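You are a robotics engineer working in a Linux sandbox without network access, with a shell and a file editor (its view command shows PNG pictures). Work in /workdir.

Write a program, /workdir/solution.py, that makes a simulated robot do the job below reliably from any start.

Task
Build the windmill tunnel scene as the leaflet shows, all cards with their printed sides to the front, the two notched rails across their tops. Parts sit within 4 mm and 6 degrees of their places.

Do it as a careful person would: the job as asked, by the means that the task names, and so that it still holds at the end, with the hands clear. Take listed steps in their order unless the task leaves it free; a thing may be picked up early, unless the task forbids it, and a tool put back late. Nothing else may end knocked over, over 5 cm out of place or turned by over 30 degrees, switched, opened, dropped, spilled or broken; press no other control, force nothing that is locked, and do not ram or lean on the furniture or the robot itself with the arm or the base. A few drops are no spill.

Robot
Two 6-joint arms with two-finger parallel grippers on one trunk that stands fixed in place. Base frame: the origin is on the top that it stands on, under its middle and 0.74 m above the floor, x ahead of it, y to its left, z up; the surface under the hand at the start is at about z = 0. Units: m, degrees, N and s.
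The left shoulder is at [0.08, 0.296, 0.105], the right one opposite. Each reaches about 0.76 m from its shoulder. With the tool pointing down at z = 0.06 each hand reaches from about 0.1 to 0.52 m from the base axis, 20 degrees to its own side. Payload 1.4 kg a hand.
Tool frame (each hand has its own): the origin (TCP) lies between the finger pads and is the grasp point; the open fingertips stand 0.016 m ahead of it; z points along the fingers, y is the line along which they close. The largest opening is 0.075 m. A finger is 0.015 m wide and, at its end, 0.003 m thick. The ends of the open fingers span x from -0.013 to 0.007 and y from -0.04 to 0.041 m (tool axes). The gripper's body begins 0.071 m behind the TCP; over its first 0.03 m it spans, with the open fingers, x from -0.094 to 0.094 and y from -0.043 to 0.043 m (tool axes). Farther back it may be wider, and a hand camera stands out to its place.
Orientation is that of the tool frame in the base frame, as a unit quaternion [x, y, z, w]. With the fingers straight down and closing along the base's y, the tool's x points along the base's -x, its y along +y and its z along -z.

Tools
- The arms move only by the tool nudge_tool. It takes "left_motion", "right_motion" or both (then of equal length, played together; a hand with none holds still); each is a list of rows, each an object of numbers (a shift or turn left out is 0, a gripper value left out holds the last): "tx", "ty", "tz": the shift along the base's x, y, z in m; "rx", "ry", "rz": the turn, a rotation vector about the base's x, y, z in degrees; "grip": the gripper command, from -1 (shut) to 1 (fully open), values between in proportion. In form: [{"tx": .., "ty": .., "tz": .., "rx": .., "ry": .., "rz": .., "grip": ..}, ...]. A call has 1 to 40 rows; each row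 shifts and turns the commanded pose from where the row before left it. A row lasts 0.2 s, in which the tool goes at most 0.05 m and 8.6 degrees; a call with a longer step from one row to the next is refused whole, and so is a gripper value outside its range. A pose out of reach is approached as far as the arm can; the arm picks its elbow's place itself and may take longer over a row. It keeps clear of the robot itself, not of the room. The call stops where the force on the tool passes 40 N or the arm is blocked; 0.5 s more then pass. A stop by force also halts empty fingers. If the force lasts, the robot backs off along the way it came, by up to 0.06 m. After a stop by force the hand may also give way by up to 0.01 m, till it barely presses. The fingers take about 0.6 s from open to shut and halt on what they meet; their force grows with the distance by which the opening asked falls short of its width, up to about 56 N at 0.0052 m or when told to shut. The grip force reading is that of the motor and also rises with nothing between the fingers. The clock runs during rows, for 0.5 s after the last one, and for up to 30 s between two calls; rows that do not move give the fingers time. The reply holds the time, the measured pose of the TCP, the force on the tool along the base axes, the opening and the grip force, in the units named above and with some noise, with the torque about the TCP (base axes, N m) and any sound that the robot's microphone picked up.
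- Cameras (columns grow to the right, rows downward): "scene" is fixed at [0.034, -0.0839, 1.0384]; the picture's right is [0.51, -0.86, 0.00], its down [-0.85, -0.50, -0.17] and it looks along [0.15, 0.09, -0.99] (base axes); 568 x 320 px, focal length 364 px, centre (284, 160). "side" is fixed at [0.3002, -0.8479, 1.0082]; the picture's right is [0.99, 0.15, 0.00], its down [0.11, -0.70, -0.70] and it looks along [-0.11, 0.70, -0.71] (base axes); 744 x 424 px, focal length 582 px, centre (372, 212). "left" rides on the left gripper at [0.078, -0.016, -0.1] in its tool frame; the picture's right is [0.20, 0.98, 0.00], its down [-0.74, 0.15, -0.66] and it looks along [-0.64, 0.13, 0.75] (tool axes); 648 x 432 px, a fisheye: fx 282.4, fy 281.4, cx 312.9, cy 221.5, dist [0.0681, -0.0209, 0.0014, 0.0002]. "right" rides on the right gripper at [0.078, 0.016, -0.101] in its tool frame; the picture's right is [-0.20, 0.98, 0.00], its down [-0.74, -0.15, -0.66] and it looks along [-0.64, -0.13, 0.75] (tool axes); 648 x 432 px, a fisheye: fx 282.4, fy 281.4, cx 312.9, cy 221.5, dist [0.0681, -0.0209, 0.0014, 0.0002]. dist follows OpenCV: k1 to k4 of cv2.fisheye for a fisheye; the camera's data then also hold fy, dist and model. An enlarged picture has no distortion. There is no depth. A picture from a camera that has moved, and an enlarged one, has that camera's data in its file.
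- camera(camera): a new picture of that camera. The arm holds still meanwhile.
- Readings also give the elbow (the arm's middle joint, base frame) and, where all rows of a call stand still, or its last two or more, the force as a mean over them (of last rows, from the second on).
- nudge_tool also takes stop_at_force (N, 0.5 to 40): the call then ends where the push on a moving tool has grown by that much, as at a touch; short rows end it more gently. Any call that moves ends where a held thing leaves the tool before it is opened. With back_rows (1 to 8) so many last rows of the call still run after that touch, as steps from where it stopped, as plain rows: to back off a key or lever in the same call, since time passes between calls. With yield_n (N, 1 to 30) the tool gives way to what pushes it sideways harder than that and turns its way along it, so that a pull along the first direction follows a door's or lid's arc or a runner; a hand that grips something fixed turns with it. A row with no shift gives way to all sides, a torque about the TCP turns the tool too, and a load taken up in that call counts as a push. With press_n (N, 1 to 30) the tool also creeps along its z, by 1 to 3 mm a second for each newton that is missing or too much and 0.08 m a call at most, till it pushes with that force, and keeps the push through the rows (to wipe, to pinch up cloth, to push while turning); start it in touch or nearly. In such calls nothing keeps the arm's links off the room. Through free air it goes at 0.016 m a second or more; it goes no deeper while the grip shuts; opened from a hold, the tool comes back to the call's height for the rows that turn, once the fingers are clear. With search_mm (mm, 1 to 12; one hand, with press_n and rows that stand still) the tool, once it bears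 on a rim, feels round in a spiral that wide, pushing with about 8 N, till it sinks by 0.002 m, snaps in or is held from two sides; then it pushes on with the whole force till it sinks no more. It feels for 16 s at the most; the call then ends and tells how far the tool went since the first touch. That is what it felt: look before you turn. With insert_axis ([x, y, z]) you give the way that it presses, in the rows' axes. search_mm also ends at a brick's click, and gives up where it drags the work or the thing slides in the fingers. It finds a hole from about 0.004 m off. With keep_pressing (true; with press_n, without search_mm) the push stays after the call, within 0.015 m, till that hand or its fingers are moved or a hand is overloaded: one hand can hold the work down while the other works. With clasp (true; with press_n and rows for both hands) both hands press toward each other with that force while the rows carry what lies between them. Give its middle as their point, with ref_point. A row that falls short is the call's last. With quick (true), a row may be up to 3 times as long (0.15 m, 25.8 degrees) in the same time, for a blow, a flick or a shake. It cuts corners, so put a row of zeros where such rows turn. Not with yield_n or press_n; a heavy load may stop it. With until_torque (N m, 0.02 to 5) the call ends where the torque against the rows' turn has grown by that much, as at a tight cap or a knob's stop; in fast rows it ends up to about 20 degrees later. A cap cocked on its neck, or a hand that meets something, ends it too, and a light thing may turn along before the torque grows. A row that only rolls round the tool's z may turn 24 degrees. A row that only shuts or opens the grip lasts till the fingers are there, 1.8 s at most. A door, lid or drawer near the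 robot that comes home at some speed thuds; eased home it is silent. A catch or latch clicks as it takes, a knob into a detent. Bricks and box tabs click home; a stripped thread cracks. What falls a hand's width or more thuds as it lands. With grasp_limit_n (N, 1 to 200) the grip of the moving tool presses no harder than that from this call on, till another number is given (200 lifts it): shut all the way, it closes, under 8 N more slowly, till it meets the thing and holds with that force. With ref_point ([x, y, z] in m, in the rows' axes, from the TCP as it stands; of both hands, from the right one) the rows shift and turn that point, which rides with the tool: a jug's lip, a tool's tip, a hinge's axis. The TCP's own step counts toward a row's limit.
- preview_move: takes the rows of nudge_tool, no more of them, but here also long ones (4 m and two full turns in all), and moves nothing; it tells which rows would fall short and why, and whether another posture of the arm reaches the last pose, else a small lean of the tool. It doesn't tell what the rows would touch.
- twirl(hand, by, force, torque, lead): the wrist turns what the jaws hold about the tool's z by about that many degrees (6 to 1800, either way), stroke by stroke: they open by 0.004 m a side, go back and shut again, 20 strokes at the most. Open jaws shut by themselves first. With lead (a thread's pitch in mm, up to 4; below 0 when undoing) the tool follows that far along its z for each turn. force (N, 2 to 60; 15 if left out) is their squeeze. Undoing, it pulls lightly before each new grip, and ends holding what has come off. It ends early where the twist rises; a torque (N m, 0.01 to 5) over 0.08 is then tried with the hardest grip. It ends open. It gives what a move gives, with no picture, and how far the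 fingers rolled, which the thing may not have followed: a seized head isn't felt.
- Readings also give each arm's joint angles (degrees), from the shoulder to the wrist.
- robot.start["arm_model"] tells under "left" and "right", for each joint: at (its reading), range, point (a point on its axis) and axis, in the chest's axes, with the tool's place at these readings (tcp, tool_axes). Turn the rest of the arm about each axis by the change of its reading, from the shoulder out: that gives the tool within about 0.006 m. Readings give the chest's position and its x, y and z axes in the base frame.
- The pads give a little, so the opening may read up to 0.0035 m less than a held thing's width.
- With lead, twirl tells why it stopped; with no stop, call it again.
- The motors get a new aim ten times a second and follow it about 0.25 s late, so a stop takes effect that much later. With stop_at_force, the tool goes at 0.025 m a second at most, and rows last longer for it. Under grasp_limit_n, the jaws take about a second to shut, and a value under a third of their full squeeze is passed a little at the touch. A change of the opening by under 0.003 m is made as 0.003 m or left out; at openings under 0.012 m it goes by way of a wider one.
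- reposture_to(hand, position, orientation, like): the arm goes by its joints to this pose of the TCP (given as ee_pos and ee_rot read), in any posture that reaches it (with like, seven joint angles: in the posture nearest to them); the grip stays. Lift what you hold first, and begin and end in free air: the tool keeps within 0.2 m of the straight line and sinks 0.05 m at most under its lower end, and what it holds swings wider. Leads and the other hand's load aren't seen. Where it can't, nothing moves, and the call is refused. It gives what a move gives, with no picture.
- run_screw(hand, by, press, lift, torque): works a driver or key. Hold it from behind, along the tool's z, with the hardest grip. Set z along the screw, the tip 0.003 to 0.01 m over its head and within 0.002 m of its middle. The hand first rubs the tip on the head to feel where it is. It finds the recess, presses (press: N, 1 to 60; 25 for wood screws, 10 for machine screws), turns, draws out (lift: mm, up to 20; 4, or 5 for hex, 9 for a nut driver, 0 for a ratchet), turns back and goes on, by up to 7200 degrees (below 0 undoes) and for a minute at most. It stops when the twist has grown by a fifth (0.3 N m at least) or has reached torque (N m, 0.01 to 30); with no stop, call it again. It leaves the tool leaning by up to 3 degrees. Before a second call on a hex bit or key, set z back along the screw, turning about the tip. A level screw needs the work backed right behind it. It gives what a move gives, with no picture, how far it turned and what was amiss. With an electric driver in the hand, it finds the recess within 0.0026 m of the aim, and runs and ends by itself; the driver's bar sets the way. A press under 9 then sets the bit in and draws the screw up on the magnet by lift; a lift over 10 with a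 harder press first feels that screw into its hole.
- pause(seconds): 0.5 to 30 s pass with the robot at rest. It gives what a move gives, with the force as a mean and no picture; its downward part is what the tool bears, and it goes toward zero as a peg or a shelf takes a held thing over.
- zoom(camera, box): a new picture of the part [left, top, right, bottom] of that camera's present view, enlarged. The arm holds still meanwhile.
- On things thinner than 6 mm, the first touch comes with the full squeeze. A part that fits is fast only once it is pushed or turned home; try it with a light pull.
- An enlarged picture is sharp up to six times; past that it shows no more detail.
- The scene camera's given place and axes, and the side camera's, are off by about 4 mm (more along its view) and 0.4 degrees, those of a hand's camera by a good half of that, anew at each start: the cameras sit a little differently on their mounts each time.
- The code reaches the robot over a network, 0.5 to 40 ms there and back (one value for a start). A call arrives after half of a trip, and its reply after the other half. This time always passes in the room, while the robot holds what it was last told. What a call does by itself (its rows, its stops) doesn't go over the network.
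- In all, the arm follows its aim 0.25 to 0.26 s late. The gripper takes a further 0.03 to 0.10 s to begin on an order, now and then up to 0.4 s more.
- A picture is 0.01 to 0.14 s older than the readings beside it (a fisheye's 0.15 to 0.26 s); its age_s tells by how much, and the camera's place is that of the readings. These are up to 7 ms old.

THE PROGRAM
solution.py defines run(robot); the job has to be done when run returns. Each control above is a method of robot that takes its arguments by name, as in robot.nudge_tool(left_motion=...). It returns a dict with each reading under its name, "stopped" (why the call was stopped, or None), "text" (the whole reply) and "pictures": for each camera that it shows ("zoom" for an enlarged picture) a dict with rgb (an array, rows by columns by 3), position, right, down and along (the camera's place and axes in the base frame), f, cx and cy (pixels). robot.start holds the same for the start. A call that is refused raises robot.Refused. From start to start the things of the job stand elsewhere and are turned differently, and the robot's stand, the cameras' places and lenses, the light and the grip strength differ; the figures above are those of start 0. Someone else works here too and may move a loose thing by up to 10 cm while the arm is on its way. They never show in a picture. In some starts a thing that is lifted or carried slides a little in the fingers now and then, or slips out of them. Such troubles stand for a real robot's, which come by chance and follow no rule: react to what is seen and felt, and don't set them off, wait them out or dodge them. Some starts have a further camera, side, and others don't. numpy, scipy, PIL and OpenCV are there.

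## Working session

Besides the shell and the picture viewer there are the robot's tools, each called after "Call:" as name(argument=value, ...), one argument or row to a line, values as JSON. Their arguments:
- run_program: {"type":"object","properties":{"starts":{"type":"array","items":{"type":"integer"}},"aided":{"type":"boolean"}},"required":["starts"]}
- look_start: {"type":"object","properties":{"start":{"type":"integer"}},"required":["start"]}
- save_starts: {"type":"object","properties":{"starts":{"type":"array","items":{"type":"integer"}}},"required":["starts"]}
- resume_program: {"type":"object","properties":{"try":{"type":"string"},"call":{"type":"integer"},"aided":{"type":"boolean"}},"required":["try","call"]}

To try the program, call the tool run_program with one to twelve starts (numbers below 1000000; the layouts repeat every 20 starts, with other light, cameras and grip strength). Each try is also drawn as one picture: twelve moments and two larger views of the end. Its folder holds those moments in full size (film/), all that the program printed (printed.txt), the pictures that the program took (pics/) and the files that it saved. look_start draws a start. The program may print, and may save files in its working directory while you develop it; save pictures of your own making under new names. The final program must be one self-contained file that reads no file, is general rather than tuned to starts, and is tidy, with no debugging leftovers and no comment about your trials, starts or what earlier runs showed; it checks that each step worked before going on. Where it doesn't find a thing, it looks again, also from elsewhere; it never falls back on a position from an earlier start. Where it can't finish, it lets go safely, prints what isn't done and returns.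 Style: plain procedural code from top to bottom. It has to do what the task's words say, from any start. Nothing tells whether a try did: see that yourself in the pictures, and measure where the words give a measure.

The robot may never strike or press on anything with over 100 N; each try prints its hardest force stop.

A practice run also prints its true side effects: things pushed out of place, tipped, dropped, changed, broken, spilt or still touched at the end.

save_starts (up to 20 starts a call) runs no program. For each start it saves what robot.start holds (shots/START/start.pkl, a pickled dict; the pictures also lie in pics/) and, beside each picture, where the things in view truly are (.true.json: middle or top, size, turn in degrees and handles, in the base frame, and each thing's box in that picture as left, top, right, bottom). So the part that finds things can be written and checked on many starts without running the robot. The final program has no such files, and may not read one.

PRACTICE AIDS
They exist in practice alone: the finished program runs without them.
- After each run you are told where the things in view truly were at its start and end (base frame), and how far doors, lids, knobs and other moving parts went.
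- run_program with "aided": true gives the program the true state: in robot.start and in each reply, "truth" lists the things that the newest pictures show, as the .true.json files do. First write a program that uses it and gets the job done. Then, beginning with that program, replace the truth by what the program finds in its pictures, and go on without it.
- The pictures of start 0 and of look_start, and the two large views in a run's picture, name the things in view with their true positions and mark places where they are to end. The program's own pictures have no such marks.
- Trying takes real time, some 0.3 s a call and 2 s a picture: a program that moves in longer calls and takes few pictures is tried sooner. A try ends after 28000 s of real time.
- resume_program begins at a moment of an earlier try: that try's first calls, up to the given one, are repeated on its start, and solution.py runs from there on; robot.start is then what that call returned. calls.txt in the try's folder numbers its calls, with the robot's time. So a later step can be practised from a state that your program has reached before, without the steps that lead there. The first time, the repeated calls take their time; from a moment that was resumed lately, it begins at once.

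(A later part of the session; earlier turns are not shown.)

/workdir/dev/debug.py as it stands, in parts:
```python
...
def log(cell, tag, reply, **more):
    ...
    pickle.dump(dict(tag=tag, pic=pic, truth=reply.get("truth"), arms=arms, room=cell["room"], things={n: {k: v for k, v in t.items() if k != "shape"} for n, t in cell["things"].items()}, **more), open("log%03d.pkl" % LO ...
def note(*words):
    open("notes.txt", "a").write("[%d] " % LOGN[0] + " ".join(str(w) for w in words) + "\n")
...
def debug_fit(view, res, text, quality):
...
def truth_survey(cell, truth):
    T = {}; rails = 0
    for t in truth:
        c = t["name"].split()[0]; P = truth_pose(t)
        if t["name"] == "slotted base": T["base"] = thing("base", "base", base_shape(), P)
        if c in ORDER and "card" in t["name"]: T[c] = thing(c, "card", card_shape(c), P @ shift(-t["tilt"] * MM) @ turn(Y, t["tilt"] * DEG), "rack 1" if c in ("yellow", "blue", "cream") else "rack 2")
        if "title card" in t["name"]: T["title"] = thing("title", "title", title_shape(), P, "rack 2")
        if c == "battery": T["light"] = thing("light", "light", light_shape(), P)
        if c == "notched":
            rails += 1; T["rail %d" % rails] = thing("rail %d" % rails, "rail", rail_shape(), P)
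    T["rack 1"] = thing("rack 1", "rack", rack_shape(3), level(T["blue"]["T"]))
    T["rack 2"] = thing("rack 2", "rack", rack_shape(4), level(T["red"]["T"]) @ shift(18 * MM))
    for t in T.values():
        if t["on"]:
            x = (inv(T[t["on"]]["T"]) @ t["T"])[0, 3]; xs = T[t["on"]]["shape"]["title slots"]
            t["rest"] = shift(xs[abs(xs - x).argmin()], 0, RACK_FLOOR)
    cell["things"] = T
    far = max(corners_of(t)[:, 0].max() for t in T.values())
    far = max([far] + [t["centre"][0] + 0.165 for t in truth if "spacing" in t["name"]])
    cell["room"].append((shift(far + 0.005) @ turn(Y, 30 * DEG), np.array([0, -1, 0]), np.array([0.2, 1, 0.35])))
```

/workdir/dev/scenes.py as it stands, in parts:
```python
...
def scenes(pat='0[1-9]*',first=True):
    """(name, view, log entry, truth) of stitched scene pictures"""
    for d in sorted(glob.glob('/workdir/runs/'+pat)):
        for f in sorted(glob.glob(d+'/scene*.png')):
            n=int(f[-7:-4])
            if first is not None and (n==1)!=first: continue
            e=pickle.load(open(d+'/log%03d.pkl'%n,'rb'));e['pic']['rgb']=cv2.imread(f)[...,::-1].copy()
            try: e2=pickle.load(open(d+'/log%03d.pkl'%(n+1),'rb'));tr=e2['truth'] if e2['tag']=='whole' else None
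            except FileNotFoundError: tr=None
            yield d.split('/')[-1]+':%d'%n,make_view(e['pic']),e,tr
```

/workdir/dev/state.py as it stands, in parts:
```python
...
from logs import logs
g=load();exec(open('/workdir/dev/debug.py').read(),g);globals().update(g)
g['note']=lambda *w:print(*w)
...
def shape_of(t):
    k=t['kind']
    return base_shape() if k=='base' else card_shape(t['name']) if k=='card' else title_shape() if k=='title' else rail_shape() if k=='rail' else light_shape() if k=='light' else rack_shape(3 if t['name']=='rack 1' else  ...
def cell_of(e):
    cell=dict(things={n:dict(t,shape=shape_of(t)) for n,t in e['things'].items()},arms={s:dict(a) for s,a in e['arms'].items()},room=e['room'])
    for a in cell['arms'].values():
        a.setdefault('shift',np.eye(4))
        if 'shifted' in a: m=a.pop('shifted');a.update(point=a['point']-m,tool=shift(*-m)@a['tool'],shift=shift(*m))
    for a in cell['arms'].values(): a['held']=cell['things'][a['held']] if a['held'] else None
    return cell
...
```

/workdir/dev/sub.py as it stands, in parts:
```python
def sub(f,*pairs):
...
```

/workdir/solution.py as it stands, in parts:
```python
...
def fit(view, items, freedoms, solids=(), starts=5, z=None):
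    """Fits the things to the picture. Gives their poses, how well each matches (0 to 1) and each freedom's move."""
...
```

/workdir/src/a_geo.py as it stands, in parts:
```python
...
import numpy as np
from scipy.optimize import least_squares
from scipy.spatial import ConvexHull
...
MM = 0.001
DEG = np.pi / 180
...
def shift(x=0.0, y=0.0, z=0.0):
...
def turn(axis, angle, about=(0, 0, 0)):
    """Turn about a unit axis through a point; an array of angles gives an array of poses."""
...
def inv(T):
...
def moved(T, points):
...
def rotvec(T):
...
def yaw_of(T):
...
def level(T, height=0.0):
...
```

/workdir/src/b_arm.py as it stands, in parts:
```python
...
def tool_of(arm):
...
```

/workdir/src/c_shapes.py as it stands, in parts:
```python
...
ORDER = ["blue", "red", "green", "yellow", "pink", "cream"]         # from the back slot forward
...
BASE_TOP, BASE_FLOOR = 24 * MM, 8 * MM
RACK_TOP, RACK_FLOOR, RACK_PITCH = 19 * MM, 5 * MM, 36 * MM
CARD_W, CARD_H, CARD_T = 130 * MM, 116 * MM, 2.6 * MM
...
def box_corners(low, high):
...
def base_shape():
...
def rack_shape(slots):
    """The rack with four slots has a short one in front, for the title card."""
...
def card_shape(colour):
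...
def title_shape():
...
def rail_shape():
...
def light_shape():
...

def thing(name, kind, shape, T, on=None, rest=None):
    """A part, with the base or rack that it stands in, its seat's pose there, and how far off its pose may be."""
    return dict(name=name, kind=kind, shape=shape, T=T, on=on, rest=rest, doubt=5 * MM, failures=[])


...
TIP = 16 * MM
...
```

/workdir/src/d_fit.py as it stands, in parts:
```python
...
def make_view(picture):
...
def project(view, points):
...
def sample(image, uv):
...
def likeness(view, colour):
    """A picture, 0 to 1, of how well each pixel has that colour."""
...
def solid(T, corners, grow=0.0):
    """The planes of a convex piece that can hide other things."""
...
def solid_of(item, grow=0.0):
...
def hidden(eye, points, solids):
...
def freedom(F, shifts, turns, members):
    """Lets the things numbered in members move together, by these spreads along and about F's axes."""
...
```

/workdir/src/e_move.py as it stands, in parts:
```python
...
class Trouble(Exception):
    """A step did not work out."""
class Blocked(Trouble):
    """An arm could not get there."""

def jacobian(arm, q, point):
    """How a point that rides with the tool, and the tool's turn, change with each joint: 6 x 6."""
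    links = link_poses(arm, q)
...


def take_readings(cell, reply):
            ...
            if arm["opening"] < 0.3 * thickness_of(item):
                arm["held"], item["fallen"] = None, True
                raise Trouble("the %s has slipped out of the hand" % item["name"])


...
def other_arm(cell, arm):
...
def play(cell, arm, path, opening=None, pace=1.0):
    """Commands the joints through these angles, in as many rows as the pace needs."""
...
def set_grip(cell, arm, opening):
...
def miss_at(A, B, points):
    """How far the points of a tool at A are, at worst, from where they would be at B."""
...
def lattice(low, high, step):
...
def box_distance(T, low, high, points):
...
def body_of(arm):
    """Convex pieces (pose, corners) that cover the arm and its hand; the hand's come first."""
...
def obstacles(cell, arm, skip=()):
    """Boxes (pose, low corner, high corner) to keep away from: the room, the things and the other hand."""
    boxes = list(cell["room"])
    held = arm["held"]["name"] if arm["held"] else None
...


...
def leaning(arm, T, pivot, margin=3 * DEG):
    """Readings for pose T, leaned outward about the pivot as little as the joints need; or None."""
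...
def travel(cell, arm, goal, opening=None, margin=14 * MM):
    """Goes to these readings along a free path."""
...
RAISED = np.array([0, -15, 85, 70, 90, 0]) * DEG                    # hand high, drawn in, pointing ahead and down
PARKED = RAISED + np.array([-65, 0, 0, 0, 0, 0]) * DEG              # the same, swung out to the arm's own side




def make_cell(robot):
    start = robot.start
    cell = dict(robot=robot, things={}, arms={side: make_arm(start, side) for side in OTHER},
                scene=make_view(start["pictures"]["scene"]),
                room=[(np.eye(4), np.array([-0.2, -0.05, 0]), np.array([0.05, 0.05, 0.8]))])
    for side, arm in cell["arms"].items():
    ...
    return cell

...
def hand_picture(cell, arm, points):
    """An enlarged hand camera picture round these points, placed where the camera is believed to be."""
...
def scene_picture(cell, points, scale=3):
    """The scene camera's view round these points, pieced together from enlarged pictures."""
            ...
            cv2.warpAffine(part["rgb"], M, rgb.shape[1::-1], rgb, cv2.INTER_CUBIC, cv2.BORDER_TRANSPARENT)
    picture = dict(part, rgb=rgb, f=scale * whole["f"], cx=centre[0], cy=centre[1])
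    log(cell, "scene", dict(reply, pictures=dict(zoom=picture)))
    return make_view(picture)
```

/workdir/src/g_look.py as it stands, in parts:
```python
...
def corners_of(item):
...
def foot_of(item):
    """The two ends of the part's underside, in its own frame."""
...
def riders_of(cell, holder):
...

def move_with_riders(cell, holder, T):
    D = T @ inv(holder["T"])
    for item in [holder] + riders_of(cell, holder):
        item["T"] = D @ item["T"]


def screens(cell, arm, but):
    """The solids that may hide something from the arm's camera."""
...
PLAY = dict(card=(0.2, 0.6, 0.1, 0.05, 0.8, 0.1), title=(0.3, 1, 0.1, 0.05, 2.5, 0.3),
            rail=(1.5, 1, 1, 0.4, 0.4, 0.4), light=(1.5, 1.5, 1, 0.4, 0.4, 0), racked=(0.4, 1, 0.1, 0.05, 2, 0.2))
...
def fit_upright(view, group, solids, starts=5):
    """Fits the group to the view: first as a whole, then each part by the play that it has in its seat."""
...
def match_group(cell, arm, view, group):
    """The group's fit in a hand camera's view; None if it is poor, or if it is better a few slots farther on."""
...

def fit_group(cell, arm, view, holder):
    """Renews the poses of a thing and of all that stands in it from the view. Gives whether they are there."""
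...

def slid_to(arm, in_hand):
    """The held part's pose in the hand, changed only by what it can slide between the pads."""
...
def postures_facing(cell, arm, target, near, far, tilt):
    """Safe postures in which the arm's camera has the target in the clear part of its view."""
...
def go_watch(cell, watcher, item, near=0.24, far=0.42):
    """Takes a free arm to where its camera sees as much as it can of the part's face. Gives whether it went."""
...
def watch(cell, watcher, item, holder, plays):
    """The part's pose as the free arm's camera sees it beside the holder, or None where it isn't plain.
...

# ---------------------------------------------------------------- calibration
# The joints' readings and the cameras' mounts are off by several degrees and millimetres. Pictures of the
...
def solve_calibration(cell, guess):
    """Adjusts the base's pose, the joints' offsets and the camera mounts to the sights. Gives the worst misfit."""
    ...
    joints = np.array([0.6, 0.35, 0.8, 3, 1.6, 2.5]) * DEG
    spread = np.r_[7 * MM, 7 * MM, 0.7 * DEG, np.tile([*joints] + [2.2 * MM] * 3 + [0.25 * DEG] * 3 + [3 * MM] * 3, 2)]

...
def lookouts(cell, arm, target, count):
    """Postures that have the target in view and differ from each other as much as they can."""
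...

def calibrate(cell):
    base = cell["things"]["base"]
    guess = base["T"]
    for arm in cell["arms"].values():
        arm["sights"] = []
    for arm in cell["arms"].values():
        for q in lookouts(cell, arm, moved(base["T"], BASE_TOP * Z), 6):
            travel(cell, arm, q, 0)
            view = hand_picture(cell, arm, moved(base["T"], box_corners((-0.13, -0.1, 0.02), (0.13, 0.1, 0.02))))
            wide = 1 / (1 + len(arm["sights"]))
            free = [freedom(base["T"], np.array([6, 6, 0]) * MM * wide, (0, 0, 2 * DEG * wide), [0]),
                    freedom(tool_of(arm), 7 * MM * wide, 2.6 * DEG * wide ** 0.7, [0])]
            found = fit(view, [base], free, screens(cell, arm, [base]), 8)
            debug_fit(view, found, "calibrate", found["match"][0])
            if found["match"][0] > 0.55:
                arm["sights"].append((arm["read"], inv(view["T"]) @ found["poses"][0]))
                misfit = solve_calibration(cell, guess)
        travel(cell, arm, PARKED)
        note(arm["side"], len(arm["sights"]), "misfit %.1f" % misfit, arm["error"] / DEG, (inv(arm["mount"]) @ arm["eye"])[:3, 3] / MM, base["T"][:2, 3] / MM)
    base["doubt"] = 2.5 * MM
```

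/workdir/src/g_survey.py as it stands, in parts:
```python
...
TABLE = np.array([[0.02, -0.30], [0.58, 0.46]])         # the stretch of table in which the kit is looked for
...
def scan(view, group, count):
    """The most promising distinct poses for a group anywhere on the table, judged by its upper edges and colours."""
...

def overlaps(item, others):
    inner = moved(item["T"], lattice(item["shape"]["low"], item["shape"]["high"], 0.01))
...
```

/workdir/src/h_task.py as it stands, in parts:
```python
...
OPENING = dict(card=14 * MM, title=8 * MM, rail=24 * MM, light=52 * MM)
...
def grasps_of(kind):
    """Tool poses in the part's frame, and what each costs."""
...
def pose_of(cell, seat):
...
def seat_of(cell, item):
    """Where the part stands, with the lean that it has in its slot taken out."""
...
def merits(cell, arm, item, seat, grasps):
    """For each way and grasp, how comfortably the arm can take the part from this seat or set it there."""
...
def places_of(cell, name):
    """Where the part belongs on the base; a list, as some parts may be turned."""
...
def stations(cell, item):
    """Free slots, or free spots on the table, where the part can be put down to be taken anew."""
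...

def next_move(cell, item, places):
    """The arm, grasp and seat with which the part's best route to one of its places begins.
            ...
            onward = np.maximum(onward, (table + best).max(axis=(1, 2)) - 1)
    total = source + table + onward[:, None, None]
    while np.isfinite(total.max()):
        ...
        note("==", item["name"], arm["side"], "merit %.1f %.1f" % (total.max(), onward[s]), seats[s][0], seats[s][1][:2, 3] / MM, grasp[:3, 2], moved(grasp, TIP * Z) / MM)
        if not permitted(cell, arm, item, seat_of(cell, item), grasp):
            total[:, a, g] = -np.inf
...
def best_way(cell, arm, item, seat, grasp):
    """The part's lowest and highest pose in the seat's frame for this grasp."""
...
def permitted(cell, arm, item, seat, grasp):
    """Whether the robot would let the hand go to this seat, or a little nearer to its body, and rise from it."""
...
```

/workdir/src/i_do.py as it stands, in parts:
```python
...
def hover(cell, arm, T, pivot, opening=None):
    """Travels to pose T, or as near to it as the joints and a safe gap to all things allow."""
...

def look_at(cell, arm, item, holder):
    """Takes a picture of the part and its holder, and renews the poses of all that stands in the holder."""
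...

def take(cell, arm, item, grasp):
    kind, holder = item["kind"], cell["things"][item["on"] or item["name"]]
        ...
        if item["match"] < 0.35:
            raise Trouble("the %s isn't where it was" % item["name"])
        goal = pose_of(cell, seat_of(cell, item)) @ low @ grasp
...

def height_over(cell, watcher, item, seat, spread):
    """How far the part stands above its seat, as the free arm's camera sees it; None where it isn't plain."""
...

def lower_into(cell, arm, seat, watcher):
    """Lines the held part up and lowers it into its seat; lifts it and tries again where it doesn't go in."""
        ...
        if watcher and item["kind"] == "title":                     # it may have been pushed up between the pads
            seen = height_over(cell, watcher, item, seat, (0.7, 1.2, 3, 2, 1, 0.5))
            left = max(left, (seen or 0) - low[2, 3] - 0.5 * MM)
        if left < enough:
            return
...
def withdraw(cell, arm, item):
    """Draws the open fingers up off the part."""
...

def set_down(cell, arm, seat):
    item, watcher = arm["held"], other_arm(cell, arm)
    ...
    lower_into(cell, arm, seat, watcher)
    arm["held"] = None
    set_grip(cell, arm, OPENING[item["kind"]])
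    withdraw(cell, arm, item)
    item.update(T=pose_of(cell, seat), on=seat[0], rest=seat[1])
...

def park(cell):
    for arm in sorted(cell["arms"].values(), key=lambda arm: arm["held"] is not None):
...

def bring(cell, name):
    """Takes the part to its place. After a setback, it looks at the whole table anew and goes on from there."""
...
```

```bash
cd /workdir/dev; ./r.sh <<'E'
from sub import sub
def cut(f,a,b,new):
    f='/workdir/'+f;s=open(f).read();i=s.index(a);j=s.index(b,i) if b else len(s)
    open(f,'w').write(s[:i]+new+s[j:])
sub('src/c_shapes.py',('''def thing(name, kind, shape, T, on=None, rest=None):
    """A part, with the base or rack that it stands in, its seat's pose there, and how far off its pose may be."""
    return dict(name=name, kind=kind, shape=shape, T=T, on=on, rest=rest, doubt=5 * MM, failures=[])
''','''def thing(name, kind, shape, T=shift(z=-1), on=None, rest=None):
    """A part, with the base or rack that it stands in, its seat's pose there, and how far off its pose may be."""
    return dict(name=name, kind=kind, shape=shape, T=T, on=on, rest=rest, doubt=5 * MM, missed=0, failures=[])


def make_kit():
    """The kit's parts, kept out of the way under the table till they are found. The cards get their names later."""
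    parts = [thing("base", "base", base_shape())]
    for rack in (thing("rack 2", "rack", rack_shape(4)), thing("rack 1", "rack", rack_shape(3))):
        parts.append(rack)
        for x in rack["shape"]["title slots"]:
            name, kind, shape = (("card %d" % len(parts), "card", card_shape(None)) if x in rack["shape"]["card slots"]
                                 else ("title", "title", title_shape()))
            parts.append(thing(name, kind, shape, on=rack["name"], rest=shift(x, 0, RACK_FLOOR)))
    parts += [thing("light", "light", light_shape())] + [thing("rail %d" % n, "rail", rail_shape()) for n in (1, 2)]
    return {part["name"]: part for part in parts}
'''))
sub('src/e_move.py',('things={}, arms','things=make_kit(), arms'),
('''                room=[(np.eye(4), np.array([-0.2, -0.05, 0]), np.array([0.05, 0.05, 0.8]))])''',
 '''                room=dict(mast=(np.eye(4), np.array([-0.2, -0.05, 0]), np.array([0.05, 0.05, 0.8]))))'''),
('boxes = list(cell["room"])','boxes = list(cell["room"].values())'),
('''                arm["held"], item["fallen"] = None, True
''','''                arm["held"] = None
                follow_fall(cell, item)
'''),
('''    picture = dict(part, rgb=rgb, f=scale * whole["f"], cx=centre[0], cy=centre[1])
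    log(cell, "scene", dict(reply, pictures=dict(zoom=picture)))
    return make_view(picture)''','''    picture = dict(part, rgb=rgb, f=scale * whole["f"], cx=centre[0], cy=centre[1])
    log(cell, "scene", dict(reply, pictures=dict(zoom=picture)), T=whole["T"])
    return dict(make_view(picture), T=whole["T"])
'''),
('''def jacobian(''','''class Missing(Trouble):
    """A thing is not to be seen where it should be."""


def jacobian('''))
sub('src/g_look.py',('''def move_with_riders(cell, holder, T):
    D = T @ inv(holder["T"])
    for item in [holder] + riders_of(cell, holder):
        item["T"] = D @ item["T"]


''',''))
cut('src/g_look.py','def fit_group','def slid_to','''def adopt(group, found, doubt):
    for item, T, match, seen in zip(group, found["poses"], found["match"], found["seen"]):
        item.update(T=T, match=match, seen=seen, doubt=doubt)


def look_at(cell, arm, item, holder):
    """Takes a picture of the part and its holder, and renews the poses of the holder and of all that stands in it."""
    view = hand_picture(cell, arm, np.vstack([corners_of(t) for t in (item, holder) if t]))
    if holder:
        group = [holder] + riders_of(cell, holder)
        found = match_group(cell, arm, view, group)
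        holder["missed"] = 0 if found else holder["missed"] + 1
        if not found:
            raise Missing("the %s isn't where it was" % holder["name"])
        adopt(group, found, 2.5 * MM)
    return view


''')
s=open('/workdir/src/g_look.py').read();i=s.index('# ---------------------------------------------------------------- calibration')
cal=s[i:];open('/workdir/src/g_look.py','w').write(s[:i].rstrip()+'\n')
open('/workdir/src/g_tune.py','w').write('\n\n'+cal)
sub('src/g_tune.py',('np.r_[7 * MM, 7 * MM, 0.7 * DEG,','np.r_[9 * MM, 9 * MM, 0.7 * DEG,'))
cut('src/g_tune.py','def calibrate',None,'''def calibrate(cell):
    base, poor = cell["things"]["base"], 0
    guess = base["T"]
    for arm in cell["arms"].values():
        arm["sights"] = []
    for arm in cell["arms"].values():
        for q in lookouts(cell, arm, moved(base["T"], BASE_TOP * Z), 6):
            with suppress(Blocked):
                travel(cell, arm, q, 0, 25 * MM)
                view = hand_picture(cell, arm, moved(base["T"], box_corners((-0.13, -0.1, 0.02), (0.13, 0.1, 0.02))))
                wide = 1 / (1 + len(arm["sights"]))
                free = [freedom(base["T"], np.array([9, 9, 0]) * MM * wide, (0, 0, 2 * DEG * wide), [0]),
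                        freedom(tool_of(arm), 7 * MM * wide, 2.6 * DEG * wide ** 0.7, [0])]
                found = fit(view, [base], free, screens(cell, arm, [base]), 12)
                debug_fit(view, found, "calibrate", found["match"][0])
                note("  sight %.2f" % found["match"][0])
                poor = 0 if found["match"][0] > 0.72 else poor + 1
                if poor == 2:
                    raise Missing("the base isn't where it was")
                if not poor:
                    arm["sights"].append((arm["read"], inv(view["T"]) @ found["poses"][0]))
                    misfit = solve_calibration(cell, guess)
        travel(cell, arm, PARKED)
        if len(arm["sights"]) < 4 or misfit > 7:
            raise Trouble("the %s arm's pictures of the base don't agree" % arm["side"])
        note(arm["side"], len(arm["sights"]), "misfit %.1f" % misfit, arm["error"] / DEG, (inv(arm["mount"]) @ arm["eye"])[:3, 3] / MM, (base["T"] - guess)[:2, 3] / MM)
    cell["scene"]["T"] = base["T"] @ inv(guess) @ cell["scene"]["T"]
    survey(cell)
''')
cut('src/g_survey.py','def overlaps',None,'''def is_free(cell, item, others):
    """Whether the thing could stand there, clear of the others, of the room and of the arms' feet."""
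    middle = (item["shape"]["low"] + item["shape"]["high"]) / 2
    inner = moved(item["T"], middle + (lattice(item["shape"]["low"], item["shape"]["high"], 0.01) - middle) * 0.6)
    boxes = [(t["T"], t["shape"]["low"], t["shape"]["high"]) for t in others] + list(cell["room"].values())
    boxes += [(shift(*arm["point"][0]), np.array([-0.03, -0.04, -0.1]), np.array([0.03, 0.04, 0])) for arm in cell["arms"].values()]
    return all(box_distance(*box, inner).min() > 0 for box in boxes)


def locate(cell, view, group, others, arms):
    """Looks for a group anywhere in the view, in which the other things and the arms' solids may hide some of it.

    Renews the group's poses, and gives whether it was found."""
    holder, solids = group[0], arms + [solid_of(t, 1 * MM) for t in others]
    fitted = lambda T, starts: fit_upright(view, [dict(holder, T=T, doubt=2.5 * MM)] + group[1:], solids, starts)
    poses = scan(view, group, 16 if holder["kind"] == "rail" else 8) + [holder["T"]] * bool(holder["T"][2, 3] > -0.1)
    fits = [fitted(T, 1) for T in poses if is_free(cell, dict(holder, T=T), others)]
    fits = [f for f in fits if f["seen"].sum() > 15 and is_free(cell, dict(holder, T=f["poses"][0]), others)]
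    note("  locate", holder["name"], sorted(("%.2f" % f["quality"] for f in fits), reverse=True)[:4])
    if not fits:
        return False
    found = fitted(max(fits, key=lambda f: f["quality"])["poses"][0], 5)
    debug_fit(view, found, holder["name"], found["quality"])
    if found["quality"] > 0.58:
        adopt(group, found, 5 * MM)
    return found["quality"] > 0.58


def find_leaflet(cell, view, solids):
    """The leaflet leans behind the kit; the arms keep in front of a wall that rises from its foot."""
    x, y = np.meshgrid(*[np.arange(low, high, 2 * MM) for low, high in TABLE.T + [[0.3, 0.03], [0, 0]]], indexing="ij")
    points = np.stack([x, y, 0 * x], axis=-1)
    paper = sample(likeness(view, "white"), project(view, points)) > 0.5
    paper[paper] = ~hidden(view["T"][:3, 3], points[paper], solids)
    rows = np.nonzero(paper.sum(axis=1) * 2 * MM > 0.12)[0]
    if len(rows):
        note("  leaflet", x[rows[0], 0])
        cell["room"]["leaflet"] = (shift(x[rows[0], 0]) @ turn(Y, 30 * DEG), np.array([0, -1, 0]), np.array([0.2, 1, 0.35]))


def search(cell, group, others):
    """Looks for a group with the hand cameras, at one stretch of the table after the other."""
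    spots = [(0.2, 0.28, 0), (0.4, 0.28, 0), (0.33, 0.1, 0), (0.18, 0.08, 0), (0.18, -0.12, 0), (0.38, -0.12, 0)]
    for spot in sorted(np.array(spots), key=lambda spot: np.linalg.norm(spot - group[0]["T"][:3, 3])):
        arm = min(cell["arms"].values(), key=lambda arm: np.linalg.norm(spot - arm["point"][0]) + bool(arm["held"]))
        for q in sorted(postures_facing(cell, arm, spot, 0.32, 0.4, 40 * DEG), key=lambda q: abs(q - RAISED).max())[:1]:
            with suppress(Blocked):
                travel(cell, arm, q, 0, 25 * MM)
                view = hand_picture(cell, arm, spot + box_corners((-0.17, -0.17, 0), (0.17, 0.17, 0)))
                park(cell)
                if locate(cell, view, group, others, []):
                    return
    raise Missing("the %s can't be found" % group[0]["name"])


def survey(cell):
    """Finds all that stands on the table: with the scene camera or, where that fails or has misled, from close by."""
    park(cell)
    view = scene_picture(cell, box_corners((*TABLE[0], 0), (*TABLE[1], 0.1)))
    arms = [solid(T, corners) for arm in cell["arms"].values() for T, corners in body_of(arm)]
    held, others = [arm["held"]["name"] for arm in cell["arms"].values() if arm["held"]], []
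    for holder in cell["things"].values():
        if not holder["on"] and holder["name"] not in held and holder["kind"] not in ("card", "title"):
            group = [holder] + riders_of(cell, holder)
            if holder["missed"] % 3 == 2 or not locate(cell, view, group, others, arms):
                search(cell, group, others)
            others += group
            if holder["name"] == "rack 1":
                find_leaflet(cell, view, arms + [solid_of(t, 4 * MM) for t in others])
    surveyed(cell)


def read_rack(cell, rack):
    """Looks at a rack's cards from one side. Notes their colours, and turns them round if it has seen their backs."""
    riders = riders_of(cell, rack)
    cards = [t for t in riders if t["kind"] == "card"]
    for arm in sorted(cell["arms"].values(), key=lambda arm: np.linalg.norm(rack["T"][:3, 3] - arm["point"][0])):
        if go_watch(cell, arm, cards[1]):
            break
    else:
        raise Blocked("no view of the %s" % rack["name"])
    view, printed = look_at(cell, arm, cards[1], rack), 0.0
    side = np.sign(moved(inv(rack["T"]), view["T"][:3, 3])[0])
    for card in cards:
        edge, face = [[np.median(sample(likeness(view, colour), project(view, moved(card["T"], points))[None])) for colour in ORDER]
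                      for points in (np.linspace(p - 0.034 * Y, p + 0.034 * Y, 30)
                                     for p in (CARD_H * Z, side * CARD_T / 2 * X + (CARD_H - 8 * MM) * Z))]
        card["tints"] = np.add(edge, face)
        note("  tints", (np.array(edge) * 10).round(), (np.array(face) * 10).round())
        printed += max(face[:-1]) - 0.6 * max(edge[:-1])            # cream is too like the plain backs to tell
    for item in riders:
        item["rest"] = shift(*item["rest"][:3, 3]) @ turn(Z, np.pi * (side * printed > 0))
        item["T"] = rack["T"] @ item["rest"]
    look_at(cell, arm, cards[1], rack)


def name_cards(cell):
    """Tells by their colours which card is which."""
    things = cell["things"]
    for name in ("rack 1", "rack 2"):
        read_rack(cell, things[name])
        park(cell)
    cards = [t for t in things.values() if t["kind"] == "card"]
    colours = linear_sum_assignment([card["tints"] for card in cards], maximize=True)[1]
    if any(card["tints"][i] < 0.5 for card, i in zip(cards, colours) if ORDER[i] != "cream"):
        raise Trouble("the cards' colours aren't plain")
    for card, i in zip(cards, colours):
        card.update(name=ORDER[i], shape=card_shape(ORDER[i]))
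    cell["things"] = {t["name"]: t for t in things.values()}
''')
sub('src/a_geo.py',('import least_squares','import least_squares, linear_sum_assignment'))
cut('src/i_do.py','def look_at','def take(','')
cut('src/i_do.py','def park','def bring','')
sub('src/e_move.py',('''swung out to the arm's own side




''','''swung out to the arm's own side


def park(cell):
    for arm in sorted(cell["arms"].values(), key=lambda arm: arm["held"] is not None):
        if abs(arm["read"] - PARKED).max() > 5 * DEG:
            travel(cell, arm, PARKED)


'''))
sub('src/i_do.py',('''            raise Trouble("the %s isn't where it was" % item["name"])''','''            raise Missing("the %s isn't where it was" % item["name"])'''))
cut('src/i_do.py','def height_over','def lower_into','''def seen_in_seat(cell, watcher, item, seat, *spreads):
    """The part's pose in its seat's frame, as the free arm's camera sees it; None where it isn't plain."""
    T = watch(cell, watcher, item, cell["things"][seat[0]], [(np.eye(4), spread) for spread in spreads])
    if T is not None:
        note("  over", ((moved(inv(pose_of(cell, seat)) @ T, foot_of(item)) - foot_of(item)) / MM).round(1).tolist(), rotvec(inv(pose_of(cell, seat)) @ T) / DEG)
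        return inv(pose_of(cell, seat)) @ T


''')
sub('src/i_do.py',('''            seen = height_over(cell, watcher, item, seat, (0.7, 1.2, 3, 2, 1, 0.5))
            left = max(left, (seen or 0) - low[2, 3] - 0.5 * MM)
''','''            if (seen := seen_in_seat(cell, watcher, item, seat, (0.7, 1.2, 3, 2, 1, 0.5))) is not None:
                left = max(left, moved(seen, foot_of(item))[:, 2].max() - low[2, 3] - 0.5 * MM)
'''))
cut('src/i_do.py','def set_down',None,'''def check_seat(cell, watcher, item, seat):
    """Makes sure that the part which has been let go stands all the way down in its seat."""
    wide = (4, 4, 4, 6, 6, 0) if item["kind"] == "light" else (0.7, 1.5, 5, 2.5, 4 if item["kind"] == "title" else 2.5, 0.5)
    seen = seen_in_seat(cell, watcher, item, seat, PLAY[item["kind"]], wide)
    if seen is None:
        if item["match"] < 0.5:
            raise Missing("the %s isn't to be seen in its place" % item["name"])
    elif (abs(moved(seen, foot_of(item)) - foot_of(item)) > (5 * MM, 4 * MM, 3.5 * MM)).any():
        item.update(T=pose_of(cell, seat) @ seen, rest=seat[1] @ seen)
        raise Trouble("the %s isn't all the way home" % item["name"])


def set_down(cell, arm, seat):
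    item, watcher = arm["held"], other_arm(cell, arm)
    T = shift(z=11 * MM) @ pose_of(cell, seat) @ best_way(cell, arm, item, seat, inv(arm["in_hand"]))[1]
    hover(cell, arm, T @ inv(arm["in_hand"]), T[:3, 3])
    if not seat[0] or item["kind"] == "light" or not go_watch(cell, watcher, item):
        watcher = None
    lower_into(cell, arm, seat, watcher)
    arm["held"] = None
    item.update(T=pose_of(cell, seat), on=seat[0], rest=seat[1], failures=[])
    set_grip(cell, arm, OPENING[item["kind"]])
    withdraw(cell, arm, item)
    look_at(cell, arm, item, cell["things"][seat[0] or item["name"]])
    note("  set", item["name"], "match %.2f" % item["match"], (inv(pose_of(cell, seat)) @ item["T"])[:3, 3] / MM, rotvec(inv(pose_of(cell, seat)) @ item["T"]) / DEG)
    if seat[0] == "base":
        check_seat(cell, watcher or arm, item, seat)


def follow_fall(cell, item):
    """A part that slips out right over a seat falls into it. Any other has to be looked for."""
    for seat in places_of(cell, item["name"]) + stations(cell, item):
        if seat[0] and miss_at(level(pose_of(cell, seat)), level(item["T"]), foot_of(item)) < 6 * MM:
            item.update(T=pose_of(cell, seat), on=seat[0], rest=seat[1])
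            return
    item["T"] = level(item["T"])
''')
open('/workdir/src/j_run.py','w').write('''

# ---------------------------------------------------------------- the job

STEPS = ["light"] + ORDER + ["rail 1", "rail 2", "title"]           # in the leaflet's order


def bring(cell, name):
    """Takes the part to its place, by way of stations where it has to."""
    item = cell["things"][name]
    for _ in range(4):
        park(cell)
        if item["kind"] in ("card", "title") and not item["on"] and not holding(cell, item):
            raise Missing("the %s has fallen" % name)
        arm, grasp, seat, home = next_move(cell, item, places_of(cell, name))
        try:
            if not arm["held"]:
                take(cell, arm, item, grasp)
            set_down(cell, arm, seat)
        except Trouble as trouble:
            if not isinstance(trouble, Missing):
                item["failures"].append((arm["side"], grasp, bool(arm["held"])))
            raise
        if home:
            return
    raise Trouble("no route for the %s" % name)


def persist(cell, step, *arguments):
    """Repeats a step till it has worked. After each setback it looks at the whole table anew."""
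    for attempt in range(7):
        try:
            if attempt and step is not survey:
                survey(cell)
            return step(cell, *arguments)
        except Trouble as trouble:
            print("Setback:", trouble)
            note("SETBACK", trouble)
    raise Trouble("too many setbacks")


def raise_arms(cell):
    """Nothing is known of the table yet, so the hands go straight up before they swing out."""
    for arm in cell["arms"].values():
        T = tool_of(arm)
        up = [leaning(arm, shift(z=s) @ T, moved(T, TIP * Z) + s * Z) for s in (0.02, 0.04, 0.06)]
        play(cell, arm, [q for q in up if q is not None] + [np.r_[arm["read"][0], RAISED[1:]], PARKED])


def let_go(cell):
    """Puts down what a hand still holds, in a free slot or on a free spot of the table."""
    for arm in cell["arms"].values():
        if item := arm["held"]:
            item["failures"] = []
            set_down(cell, arm, next_move(cell, item, stations(cell, item))[2])


def run(robot):
    cell, to_do = make_cell(robot), list(STEPS)
    try:
        raise_arms(cell)
        for step in (survey, calibrate, name_cards):
            persist(cell, step)
        while to_do:
            persist(cell, bring, to_do[0])
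            to_do.pop(0)
        persist(cell, survey)
        to_do = [t["name"] for t in riders_of(cell, cell["things"]["base"]) if t["seen"] > 8 and t["match"] < 0.3]
        note("final", ["%.2f/%d" % (t["match"], t["seen"]) for t in riders_of(cell, cell["things"]["base"])])
    except Trouble as trouble:
        print("Stopped:", trouble)
        note("TROUBLE", trouble)
    for step in (let_go, park):
        with suppress(Trouble):
            persist(cell, step)
    print("Not in place: " + ", ".join(to_do) if to_do else "The scene is built.")
''')
cut('src/h_task.py','def next_move','    total = source','''def holding(cell, item):
    return next((arm for arm in cell["arms"].values() if arm["held"] is item), None)


def next_move(cell, item, places):
    """The arm, grasp and seat with which the part's best route to one of its places begins, and whether it ends there.

    If no single grasp serves well both where it is and where it belongs, the route leads over stations."""
    arms, (grasps, cost), carrier = list(cell["arms"].values()), grasps_of(item["kind"]), holding(cell, item)
    if carrier:
        grasps, cost = np.vstack([grasps, inv(carrier["in_hand"])[None]]), np.r_[cost, 0]

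    def rated(seats, setting=None):
        """For each seat, arm and grasp, its merit, less a penalty for grasps like those that have failed there."""
        table = np.array([[merits(cell, arm, item, seat, grasps).max(axis=0) - cost / 2 for arm in arms] for seat in seats])
        for side, failed, while_setting in item["failures"]:
            if while_setting == setting:
                table[:, list(cell["arms"]).index(side)] -= 2.5 * (abs(grasps - failed)[:, :3, :3].max(axis=(1, 2)) < 0.2)
        return table

    if carrier:
        source = np.array([[-np.inf] * (len(grasps) - 1) + [0 if arm is carrier else -np.inf] for arm in arms])
    else:
        source = rated([seat_of(cell, item)], False)[0]
    seats, table, onward = list(places), rated(places, True), np.zeros(len(places))
    if (source + table).max() < -4.5 and (free := stations(cell, item)):
        seats, table, onward = seats + free, np.vstack([table, rated(free)]), np.r_[onward, [-np.inf] * len(free)]
        for _ in range(2):
            best = (table + onward[:, None, None]).max(axis=0)
            onward = np.maximum(onward, (table + best).max(axis=(1, 2)) - 1)
''')
sub('src/h_task.py',('if not permitted(cell, arm, item, seat_of(cell, item), grasp):','if not carrier and not permitted(cell, arm, item, seat_of(cell, item), grasp):'))
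sub('dev/debug.py',('cell["room"].append((shift(far + 0.005) @ turn(Y, 30 * DEG), np.array([0, -1, 0]), np.array([0.2, 1, 0.35])))','cell["room"] = dict(cell["room"], leaflet=(shift(far + 0.005) @ turn(Y, 30 * DEG), np.array([0, -1, 0]), np.array([0.2, 1, 0.35])))'),
('def note(','''def surveyed(cell):
    log(cell, "whole", cell["robot"].camera(camera="scene"))
def note('''))
sub('dev/state.py',("room=e['room'])","room=e['room'] if isinstance(e['room'],dict) else dict(zip(('mast','leaflet'),e['room'])))"),("card_shape(t['name'])","card_shape(t['name'] if t['name'] in ORDER else None)"),
("dict(t,shape=shape_of(t))","dict(dict(missed=0),**t,shape=shape_of(t))"))
sub('dev/scenes.py',("yield d.split('/')[-1]+':%d'%n,make_view(e['pic']),e,tr","v=make_view(e['pic']);v['T']=e.get('T',v['T'])\n            yield d.split('/')[-1]+':%d'%n,v,e,tr"))
E
cat > t31.py <<'E'
from scenes import *
import sys,time,os
os.chdir('/tmp')
out=[]
g['note']=lambda *w:out.append(w)
g['park']=g['surveyed']=lambda c:0
def nosearch(cell,G,o): out.append(('SEARCH',G[0]['name']))
g['search']=nosearch
first={'f':True,'l':False}[sys.argv[2]] if sys.argv[2:] else True
for name,v,e,tr in scenes(sys.argv[1],first):
    cell=cell_of(e);out.clear();g['scene_picture']=lambda *a:v
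    if first: cell['things']=make_kit()
    if any('rest' not in t for t in cell['things'].values()): continue
    old={n:t['T'] for n,t in cell['things'].items()}
    t0=time.time();survey(cell);row=[];T=cell['things']
    if first and tr:
        c=dict(room={});truth_survey(c,tr);TT=c['things'];D=TT['base']['T']@inv(T['base']['T'])
    else: TT={n:dict(T[n],T=P) for n,P in old.items()};D=TT['base']['T']@inv(T['base']['T']);row.append('D %s %.0f'%((old['base']-T['base']['T'])[:2,3]/MM,yaw_of(D)/DEG))
    for n,t in T.items():
        if t['on'] or 'match' not in t: continue
        tt=min([u for u in TT.values() if u['kind']==t['kind']],key=lambda u:np.linalg.norm((u['T']-t['T'])[:3,3]))
        E=inv(tt['T'])@D@t['T'];row.append('%s %.2f %.0f,%.0f'%(n[::len(n)-1],t['match'],np.hypot(*E[:2,3])/MM,0 if n=='light' else (yaw_of(E)/DEG+90)%180-90 if 'rail' in n or n=='rack 1' else yaw_of(E)/DEG))
    if not first: row.append(' '.join('%.1f/%d'%(t['match'],t['seen']) for t in riders_of(cell,T['base'])))
    print(name[9:],' | '.join(row),[w[1] for w in out if w[0]=='SEARCH'],'leaf',['%.3f'%(w[1]+(D@T['base']['T']-T['base']['T'])[0,3]) for w in out if 'leaflet' in w[0]],'%.0fs'%(time.time()-t0),flush=True);cv2.imwrite('/tmp/s_%s.jpg'%name[9:11],v['overlay'])
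E
python3 t31.py '01[678]*'; python3 t31.py '018*' l
```

```text
21:1 be 0.95 0,-0 | r2 0.86 1,-1 | r1 0.84 6,-0 | lt 0.86 3,0 | r1 0.89 2,-0 | r2 0.84 1,-1 [] leaf ['0.485'] 5s
22:1 be 0.93 0,-0 | r2 0.89 2,0 | r1 0.79 4,0 | lt 0.78 1,0 | r1 0.87 1,0 | r2 0.77 2,0 [] leaf ['0.525'] 5s
24:1 be 0.94 0,0 | r2 0.85 1,0 | r1 0.74 5,-1 | lt 0.76 1,0 | r1 0.78 1,-0 ['rail 2'] leaf ['0.493'] 5s
25:1 be 0.91 0,-0 | r2 0.92 3,-0 | r1 0.83 3,1 | lt 0.78 1,0 | r1 0.85 1,1 | r2 0.79 1,1 [] leaf ['0.325'] 5s
26:1 be 0.95 0,-0 | r2 0.89 2,0 | r1 0.84 4,-0 | lt 0.80 0,0 | r1 0.88 0,0 | r2 0.83 1,0 [] leaf ['0.456'] 5s
27:1 be 0.95 0,-0 | r2 0.88 1,0 | r1 0.84 4,-0 | lt 0.79 1,0 | r1 0.81 1,0 | r2 0.65 1,0 [] leaf ['0.473'] 5s
28:1 be 0.89 0,-0 | r2 0.84 2,-0 | r1 0.86 6,-1 | lt 0.75 2,0 | r1 0.93 2,-1 | r2 0.82 3,-1 [] leaf ['0.514'] 5s
29:1 be 0.91 0,0 | r2 0.88 3,1 | r1 0.78 3,0 | lt 0.90 2,0 | r1 0.93 2,1 | r2 0.87 1,1 [] leaf ['0.520'] 5s
30:1 be 0.93 0,0 | r2 0.88 1,0 | r1 0.84 3,-0 | lt 0.82 1,0 | r1 0.86 0,1 | r2 0.85 1,1 [] leaf ['0.531'] 5s
31:1 be 0.92 0,0 | r2 0.77 1,-0 | r1 0.82 3,-0 | lt 0.84 1,0 | r1 0.89 1,0 | r2 0.75 2,-0 [] leaf ['0.312'] 4s
33:1 be 0.94 0,-0 | r2 0.84 3,-1 | r1 0.77 6,-1 | lt 0.80 2,0 | r1 0.84 3,-0 | r2 0.82 2,-1 [] leaf ['0.324'] 4s
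37:1 be 0.93 0,0 | r2 0.72 1,1 | r1 0.86 2,1 | lt 0.77 1,0 | r1 0.89 1,-0 | r2 0.87 2,-0 [] leaf ['0.535'] 5s
20:1 be 0.94 0,-0 | r2 0.70 1,0 | r1 0.78 4,-0 | lt 0.82 1,0 | r1 0.85 1,-0 | r2 0.75 1,-0 [] leaf ['0.484'] 6s
29:1 be 0.91 0,-0 | r2 0.88 3,1 | r1 0.80 3,0 | lt 0.90 2,0 | r1 0.93 2,1 | r2 0.87 1,1 [] leaf ['0.520'] 5s
31:1 be 0.92 0,-0 | r2 0.76 1,-0 | r1 0.82 3,-0 | lt 0.84 1,0 | r1 0.90 1,0 | r2 0.77 1,-0 [] leaf ['0.312'] 5s
32:1 be 0.91 0,0 | r2 0.88 1,-0 | r1 0.83 3,-0 | lt 0.74 1,0 | r1 0.88 1,0 | r2 0.67 1,-1 [] leaf ['0.491'] 5s
33:1 be 0.94 0,0 | r2 0.83 3,-1 | r1 0.77 6,-1 | lt 0.80 2,0 | r1 0.84 3,-0 | r2 0.82 2,-1 [] leaf ['0.324'] 4s
34:1 be 0.91 0,0 | r2 0.76 1,0 | r1 0.85 5,-0 | lt 0.80 1,0 | r1 0.95 2,-0 | r2 0.78 1,0 [] leaf ['0.535'] 4s
35:1 be 0.93 0,-0 | r2 0.82 1,-0 | r1 0.81 5,-0 | lt 0.89 1,0 | r1 0.90 2,-0 | r2 0.81 2,-0 [] leaf ['0.506'] 5s
36:1 be 0.95 0,-0 | r2 0.88 1,-0 | r1 0.81 6,-1 | lt 0.73 3,0 | r1 0.85 1,-0 | r2 0.84 1,-0 [] leaf ['0.313'] 5s
38:1 be 0.91 0,0 | r2 0.83 3,0 | r1 0.67 2,1 | lt 0.93 2,0 | r1 0.93 2,0 | r2 0.76 1,0 [] leaf ['0.324'] 5s
39:1 be 0.91 0,-0 | r2 0.89 1,0 | r1 0.80 3,0 | lt 0.71 2,0 | r1 0.87 1,1 | r2 0.83 2,0 [] leaf ['0.483'] 4s
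20:16 D [-1.5  7. ] -0 | be 0.94 0,0 | lt 0.82 73,0 | r1 0.84 1,-0 | r2 0.75 2,-1 | r1 0.78 6,-0 | r2 0.72 3,0 |  [] leaf ['0.486'] 8s
20:80 D [-0.3  9.2] -0 | be 0.68 0,-0 | r1 0.77 2,0 | r2 0.70 5,-0 | 0.8/32 0.9/27 0.9/27 0.9/27 0.9/27 0.8/28 0.8/18 0.9/7 0.9/33 0.9/33 [] leaf ['0.488'] 8s
29:77 D [ 2.3 -9.1] 0 | be 0.81 0,-0 | r1 0.65 6,-0 | r2 0.82 10,0 | 0.8/18 0.9/16 0.8/14 0.9/14 0.9/14 0.9/17 0.9/9 0.9/14 0.9/34 0.8/32 ['rack 2'] leaf ['0.522'] 8s
31:90 D [-3.1  8.9] -0 | be 0.68 0,0 | r1 0.81 4,0 | r2 0.64 9,-0 | 0.9/28 0.9/24 0.9/23 0.9/23 0.8/23 0.8/23 0.8/18 0.8/4 0.8/31 0.8/31 [] leaf ['0.317'] 7s
32:57 D [-5.  -6.3] -0 | be 0.84 0,0 | r1 0.87 4,-1 | r2 0.73 181,-9 | r1 0.72 6,-1 | r2 0.85 9,-0 | 0.8/39 0.8/35 0.8/35 0.8/34 0.8/34 0.8/30 0.9/9 ['rack 2'] leaf ['0.495'] 8s
32:84 D [-5.3 -2.1] 0 | be 0.77 0,-0 | r1 0.83 5,0 | r2 0.88 4,-0 | 0.8/33 0.8/29 0.8/29 0.8/29 0.8/29 0.8/27 0.8/13 0.9/9 0.8/37 0.8/37 [] leaf ['0.495'] 8s
33:28 D [-0.3  4.1] 0 | be 0.91 0,0 | r1 0.83 5,0 | r2 0.83 6,-0 | r1 0.80 3,0 | r2 0.87 4,0 | 0.9/27 0.9/8 ['rack 2'] leaf ['0.330'] 6s
33:99 D [-2.7  6. ] 0 | be 0.82 0,0 | r1 0.79 2,0 | r2 0.89 6,0 | 0.8/24 0.8/21 0.5/21 0.5/20 0.8/17 0.7/20 0.8/13 0.9/10 0.8/25 0.7/31 ['rack 2'] leaf ['0.321'] 6s
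34:76 D [7.2 5.8] 0 | be 0.87 0,-0 | r1 0.85 1,0 | r2 0.88 5,180 | 0.9/14 0.9/14 0.9/21 0.9/23 0.9/23 0.9/23 0.9/9 0.9/14 0.9/36 1.0/36 [] leaf ['0.537'] 6s
35:16 D [4.2 1.8] 0 | be 0.93 0,-0 | lt 0.88 81,0 | r1 0.90 2,-0 | r2 0.83 3,-0 | r1 0.77 6,0 | r2 0.82 3,0 |  [] leaf ['0.508'] 7s
35:80 D [5.6 3.1] 0 | be 0.68 0,0 | r1 0.86 3,0 | r2 0.76 7,0 | 0.9/29 0.9/24 0.9/25 0.9/25 0.8/24 0.9/24 0.8/18 0.9/6 0.8/31 0.9/31 ['rack 2'] leaf ['0.326'] 7s
36:78 D [-2.7  6.6] -0 | be 0.76 0,-0 | r1 0.76 4,0 | r2 0.84 7,-0 | 0.8/28 0.8/23 0.8/23 0.8/23 0.8/23 0.7/23 0.7/18 0.8/5 0.8/31 0.8/31 ['rack 2'] leaf ['0.317'] 7s
38:82 D [6.3 6.7] 0 | be 0.72 0,-0 | r1 0.72 4,-0 | r2 0.77 11,0 | 0.7/19 0.8/18 0.8/18 0.8/18 0.8/21 0.8/26 0.8/13 0.9/14 0.9/36 0.8/34 ['rack 2'] leaf ['0.326'] 7s
39:45 D [33.6  6.2] 2 | be 0.91 0,0 | be 0.87 17,2 | r1 0.82 29,2 | r2 0.81 27,2 | r1 0.78 23,0 | r2 0.90 39,2 | 0.6/15 [] leaf ['0.516'] 7s
39:63 D [11.5  5.7] 1 | be 0.92 0,-0 | r1 0.82 7,2 | r2 0.80 6,1 | r1 0.77 3,0 | r2 0.89 1,-0 | 0.7/40 0.8/37 0.2/9 [] leaf ['0.493'] 8s
39:66 D [11.5  5.7] 1 | be 0.91 0,0 | r1 0.83 7,2 | r2 0.80 6,1 | r1 0.75 3,0 | r2 0.90 1,-0 | 0.8/40 0.8/37 0.3/9 [] leaf ['0.494'] 8s
39:69 D [11.5  5.7] 1 | be 0.91 0,-0 | r1 0.84 7,2 | r2 0.83 6,2 | r1 0.75 3,0 | r2 0.90 1,-0 | 0.8/40 0.8/37 0.3/8 [] leaf ['0.493'] 7s
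39:72 D [11.5  5.7] 1 | be 0.93 0,-0 | r1 0.84 7,2 | r2 0.83 7,1 | r1 0.76 3,0 | r2 0.90 1,-0 | 0.8/40 0.8/37 0.3/9 [] leaf ['0.494'] 8s
39:75 D [11.5  5.7] 1 | be 0.91 0,-0 | r1 0.83 7,2 | r2 0.81 6,1 | r1 0.74 3,0 | r2 0.86 1,-0 | 0.7/40 0.8/37 0.2/8 [] leaf ['0.493'] 8s
39:78 D [11.5  5.7] 1 | be 0.92 0,0 | r1 0.83 7,2 | r2 0.79 6,1 | r1 0.76 3,0 | r2 0.90 1,-0 | 0.7/40 0.8/37 0.3/8 [] leaf ['0.494'] 8s
39:81 D [11.5  5.7] 1 | be 0.91 0,-0 | r1 0.84 7,2 | r2 0.81 6,2 | r1 0.76 3,0 | r2 0.89 1,-0 | 0.8/40 0.8/37 0.3/9 [] leaf ['0.493'] 8s
39:84 D [11.5  5.7] 1 | be 0.92 0,-0 | r1 0.82 7,2 | r2 0.82 7,2 | r1 0.74 3,0 | r2 0.90 1,-0 | 0.8/40 0.8/37 0.3/9 [] leaf ['0.493'] 8s
39:86 D [11.5  5.7] 1 | be 0.92 0,-0 | r1 0.82 7,2 | r2 0.80 6,1 | r1 0.75 3,0 | r2 0.87 1,-0 | 0.8/40 0.8/37 0.3/9 [] leaf ['0.493'] 8s
```

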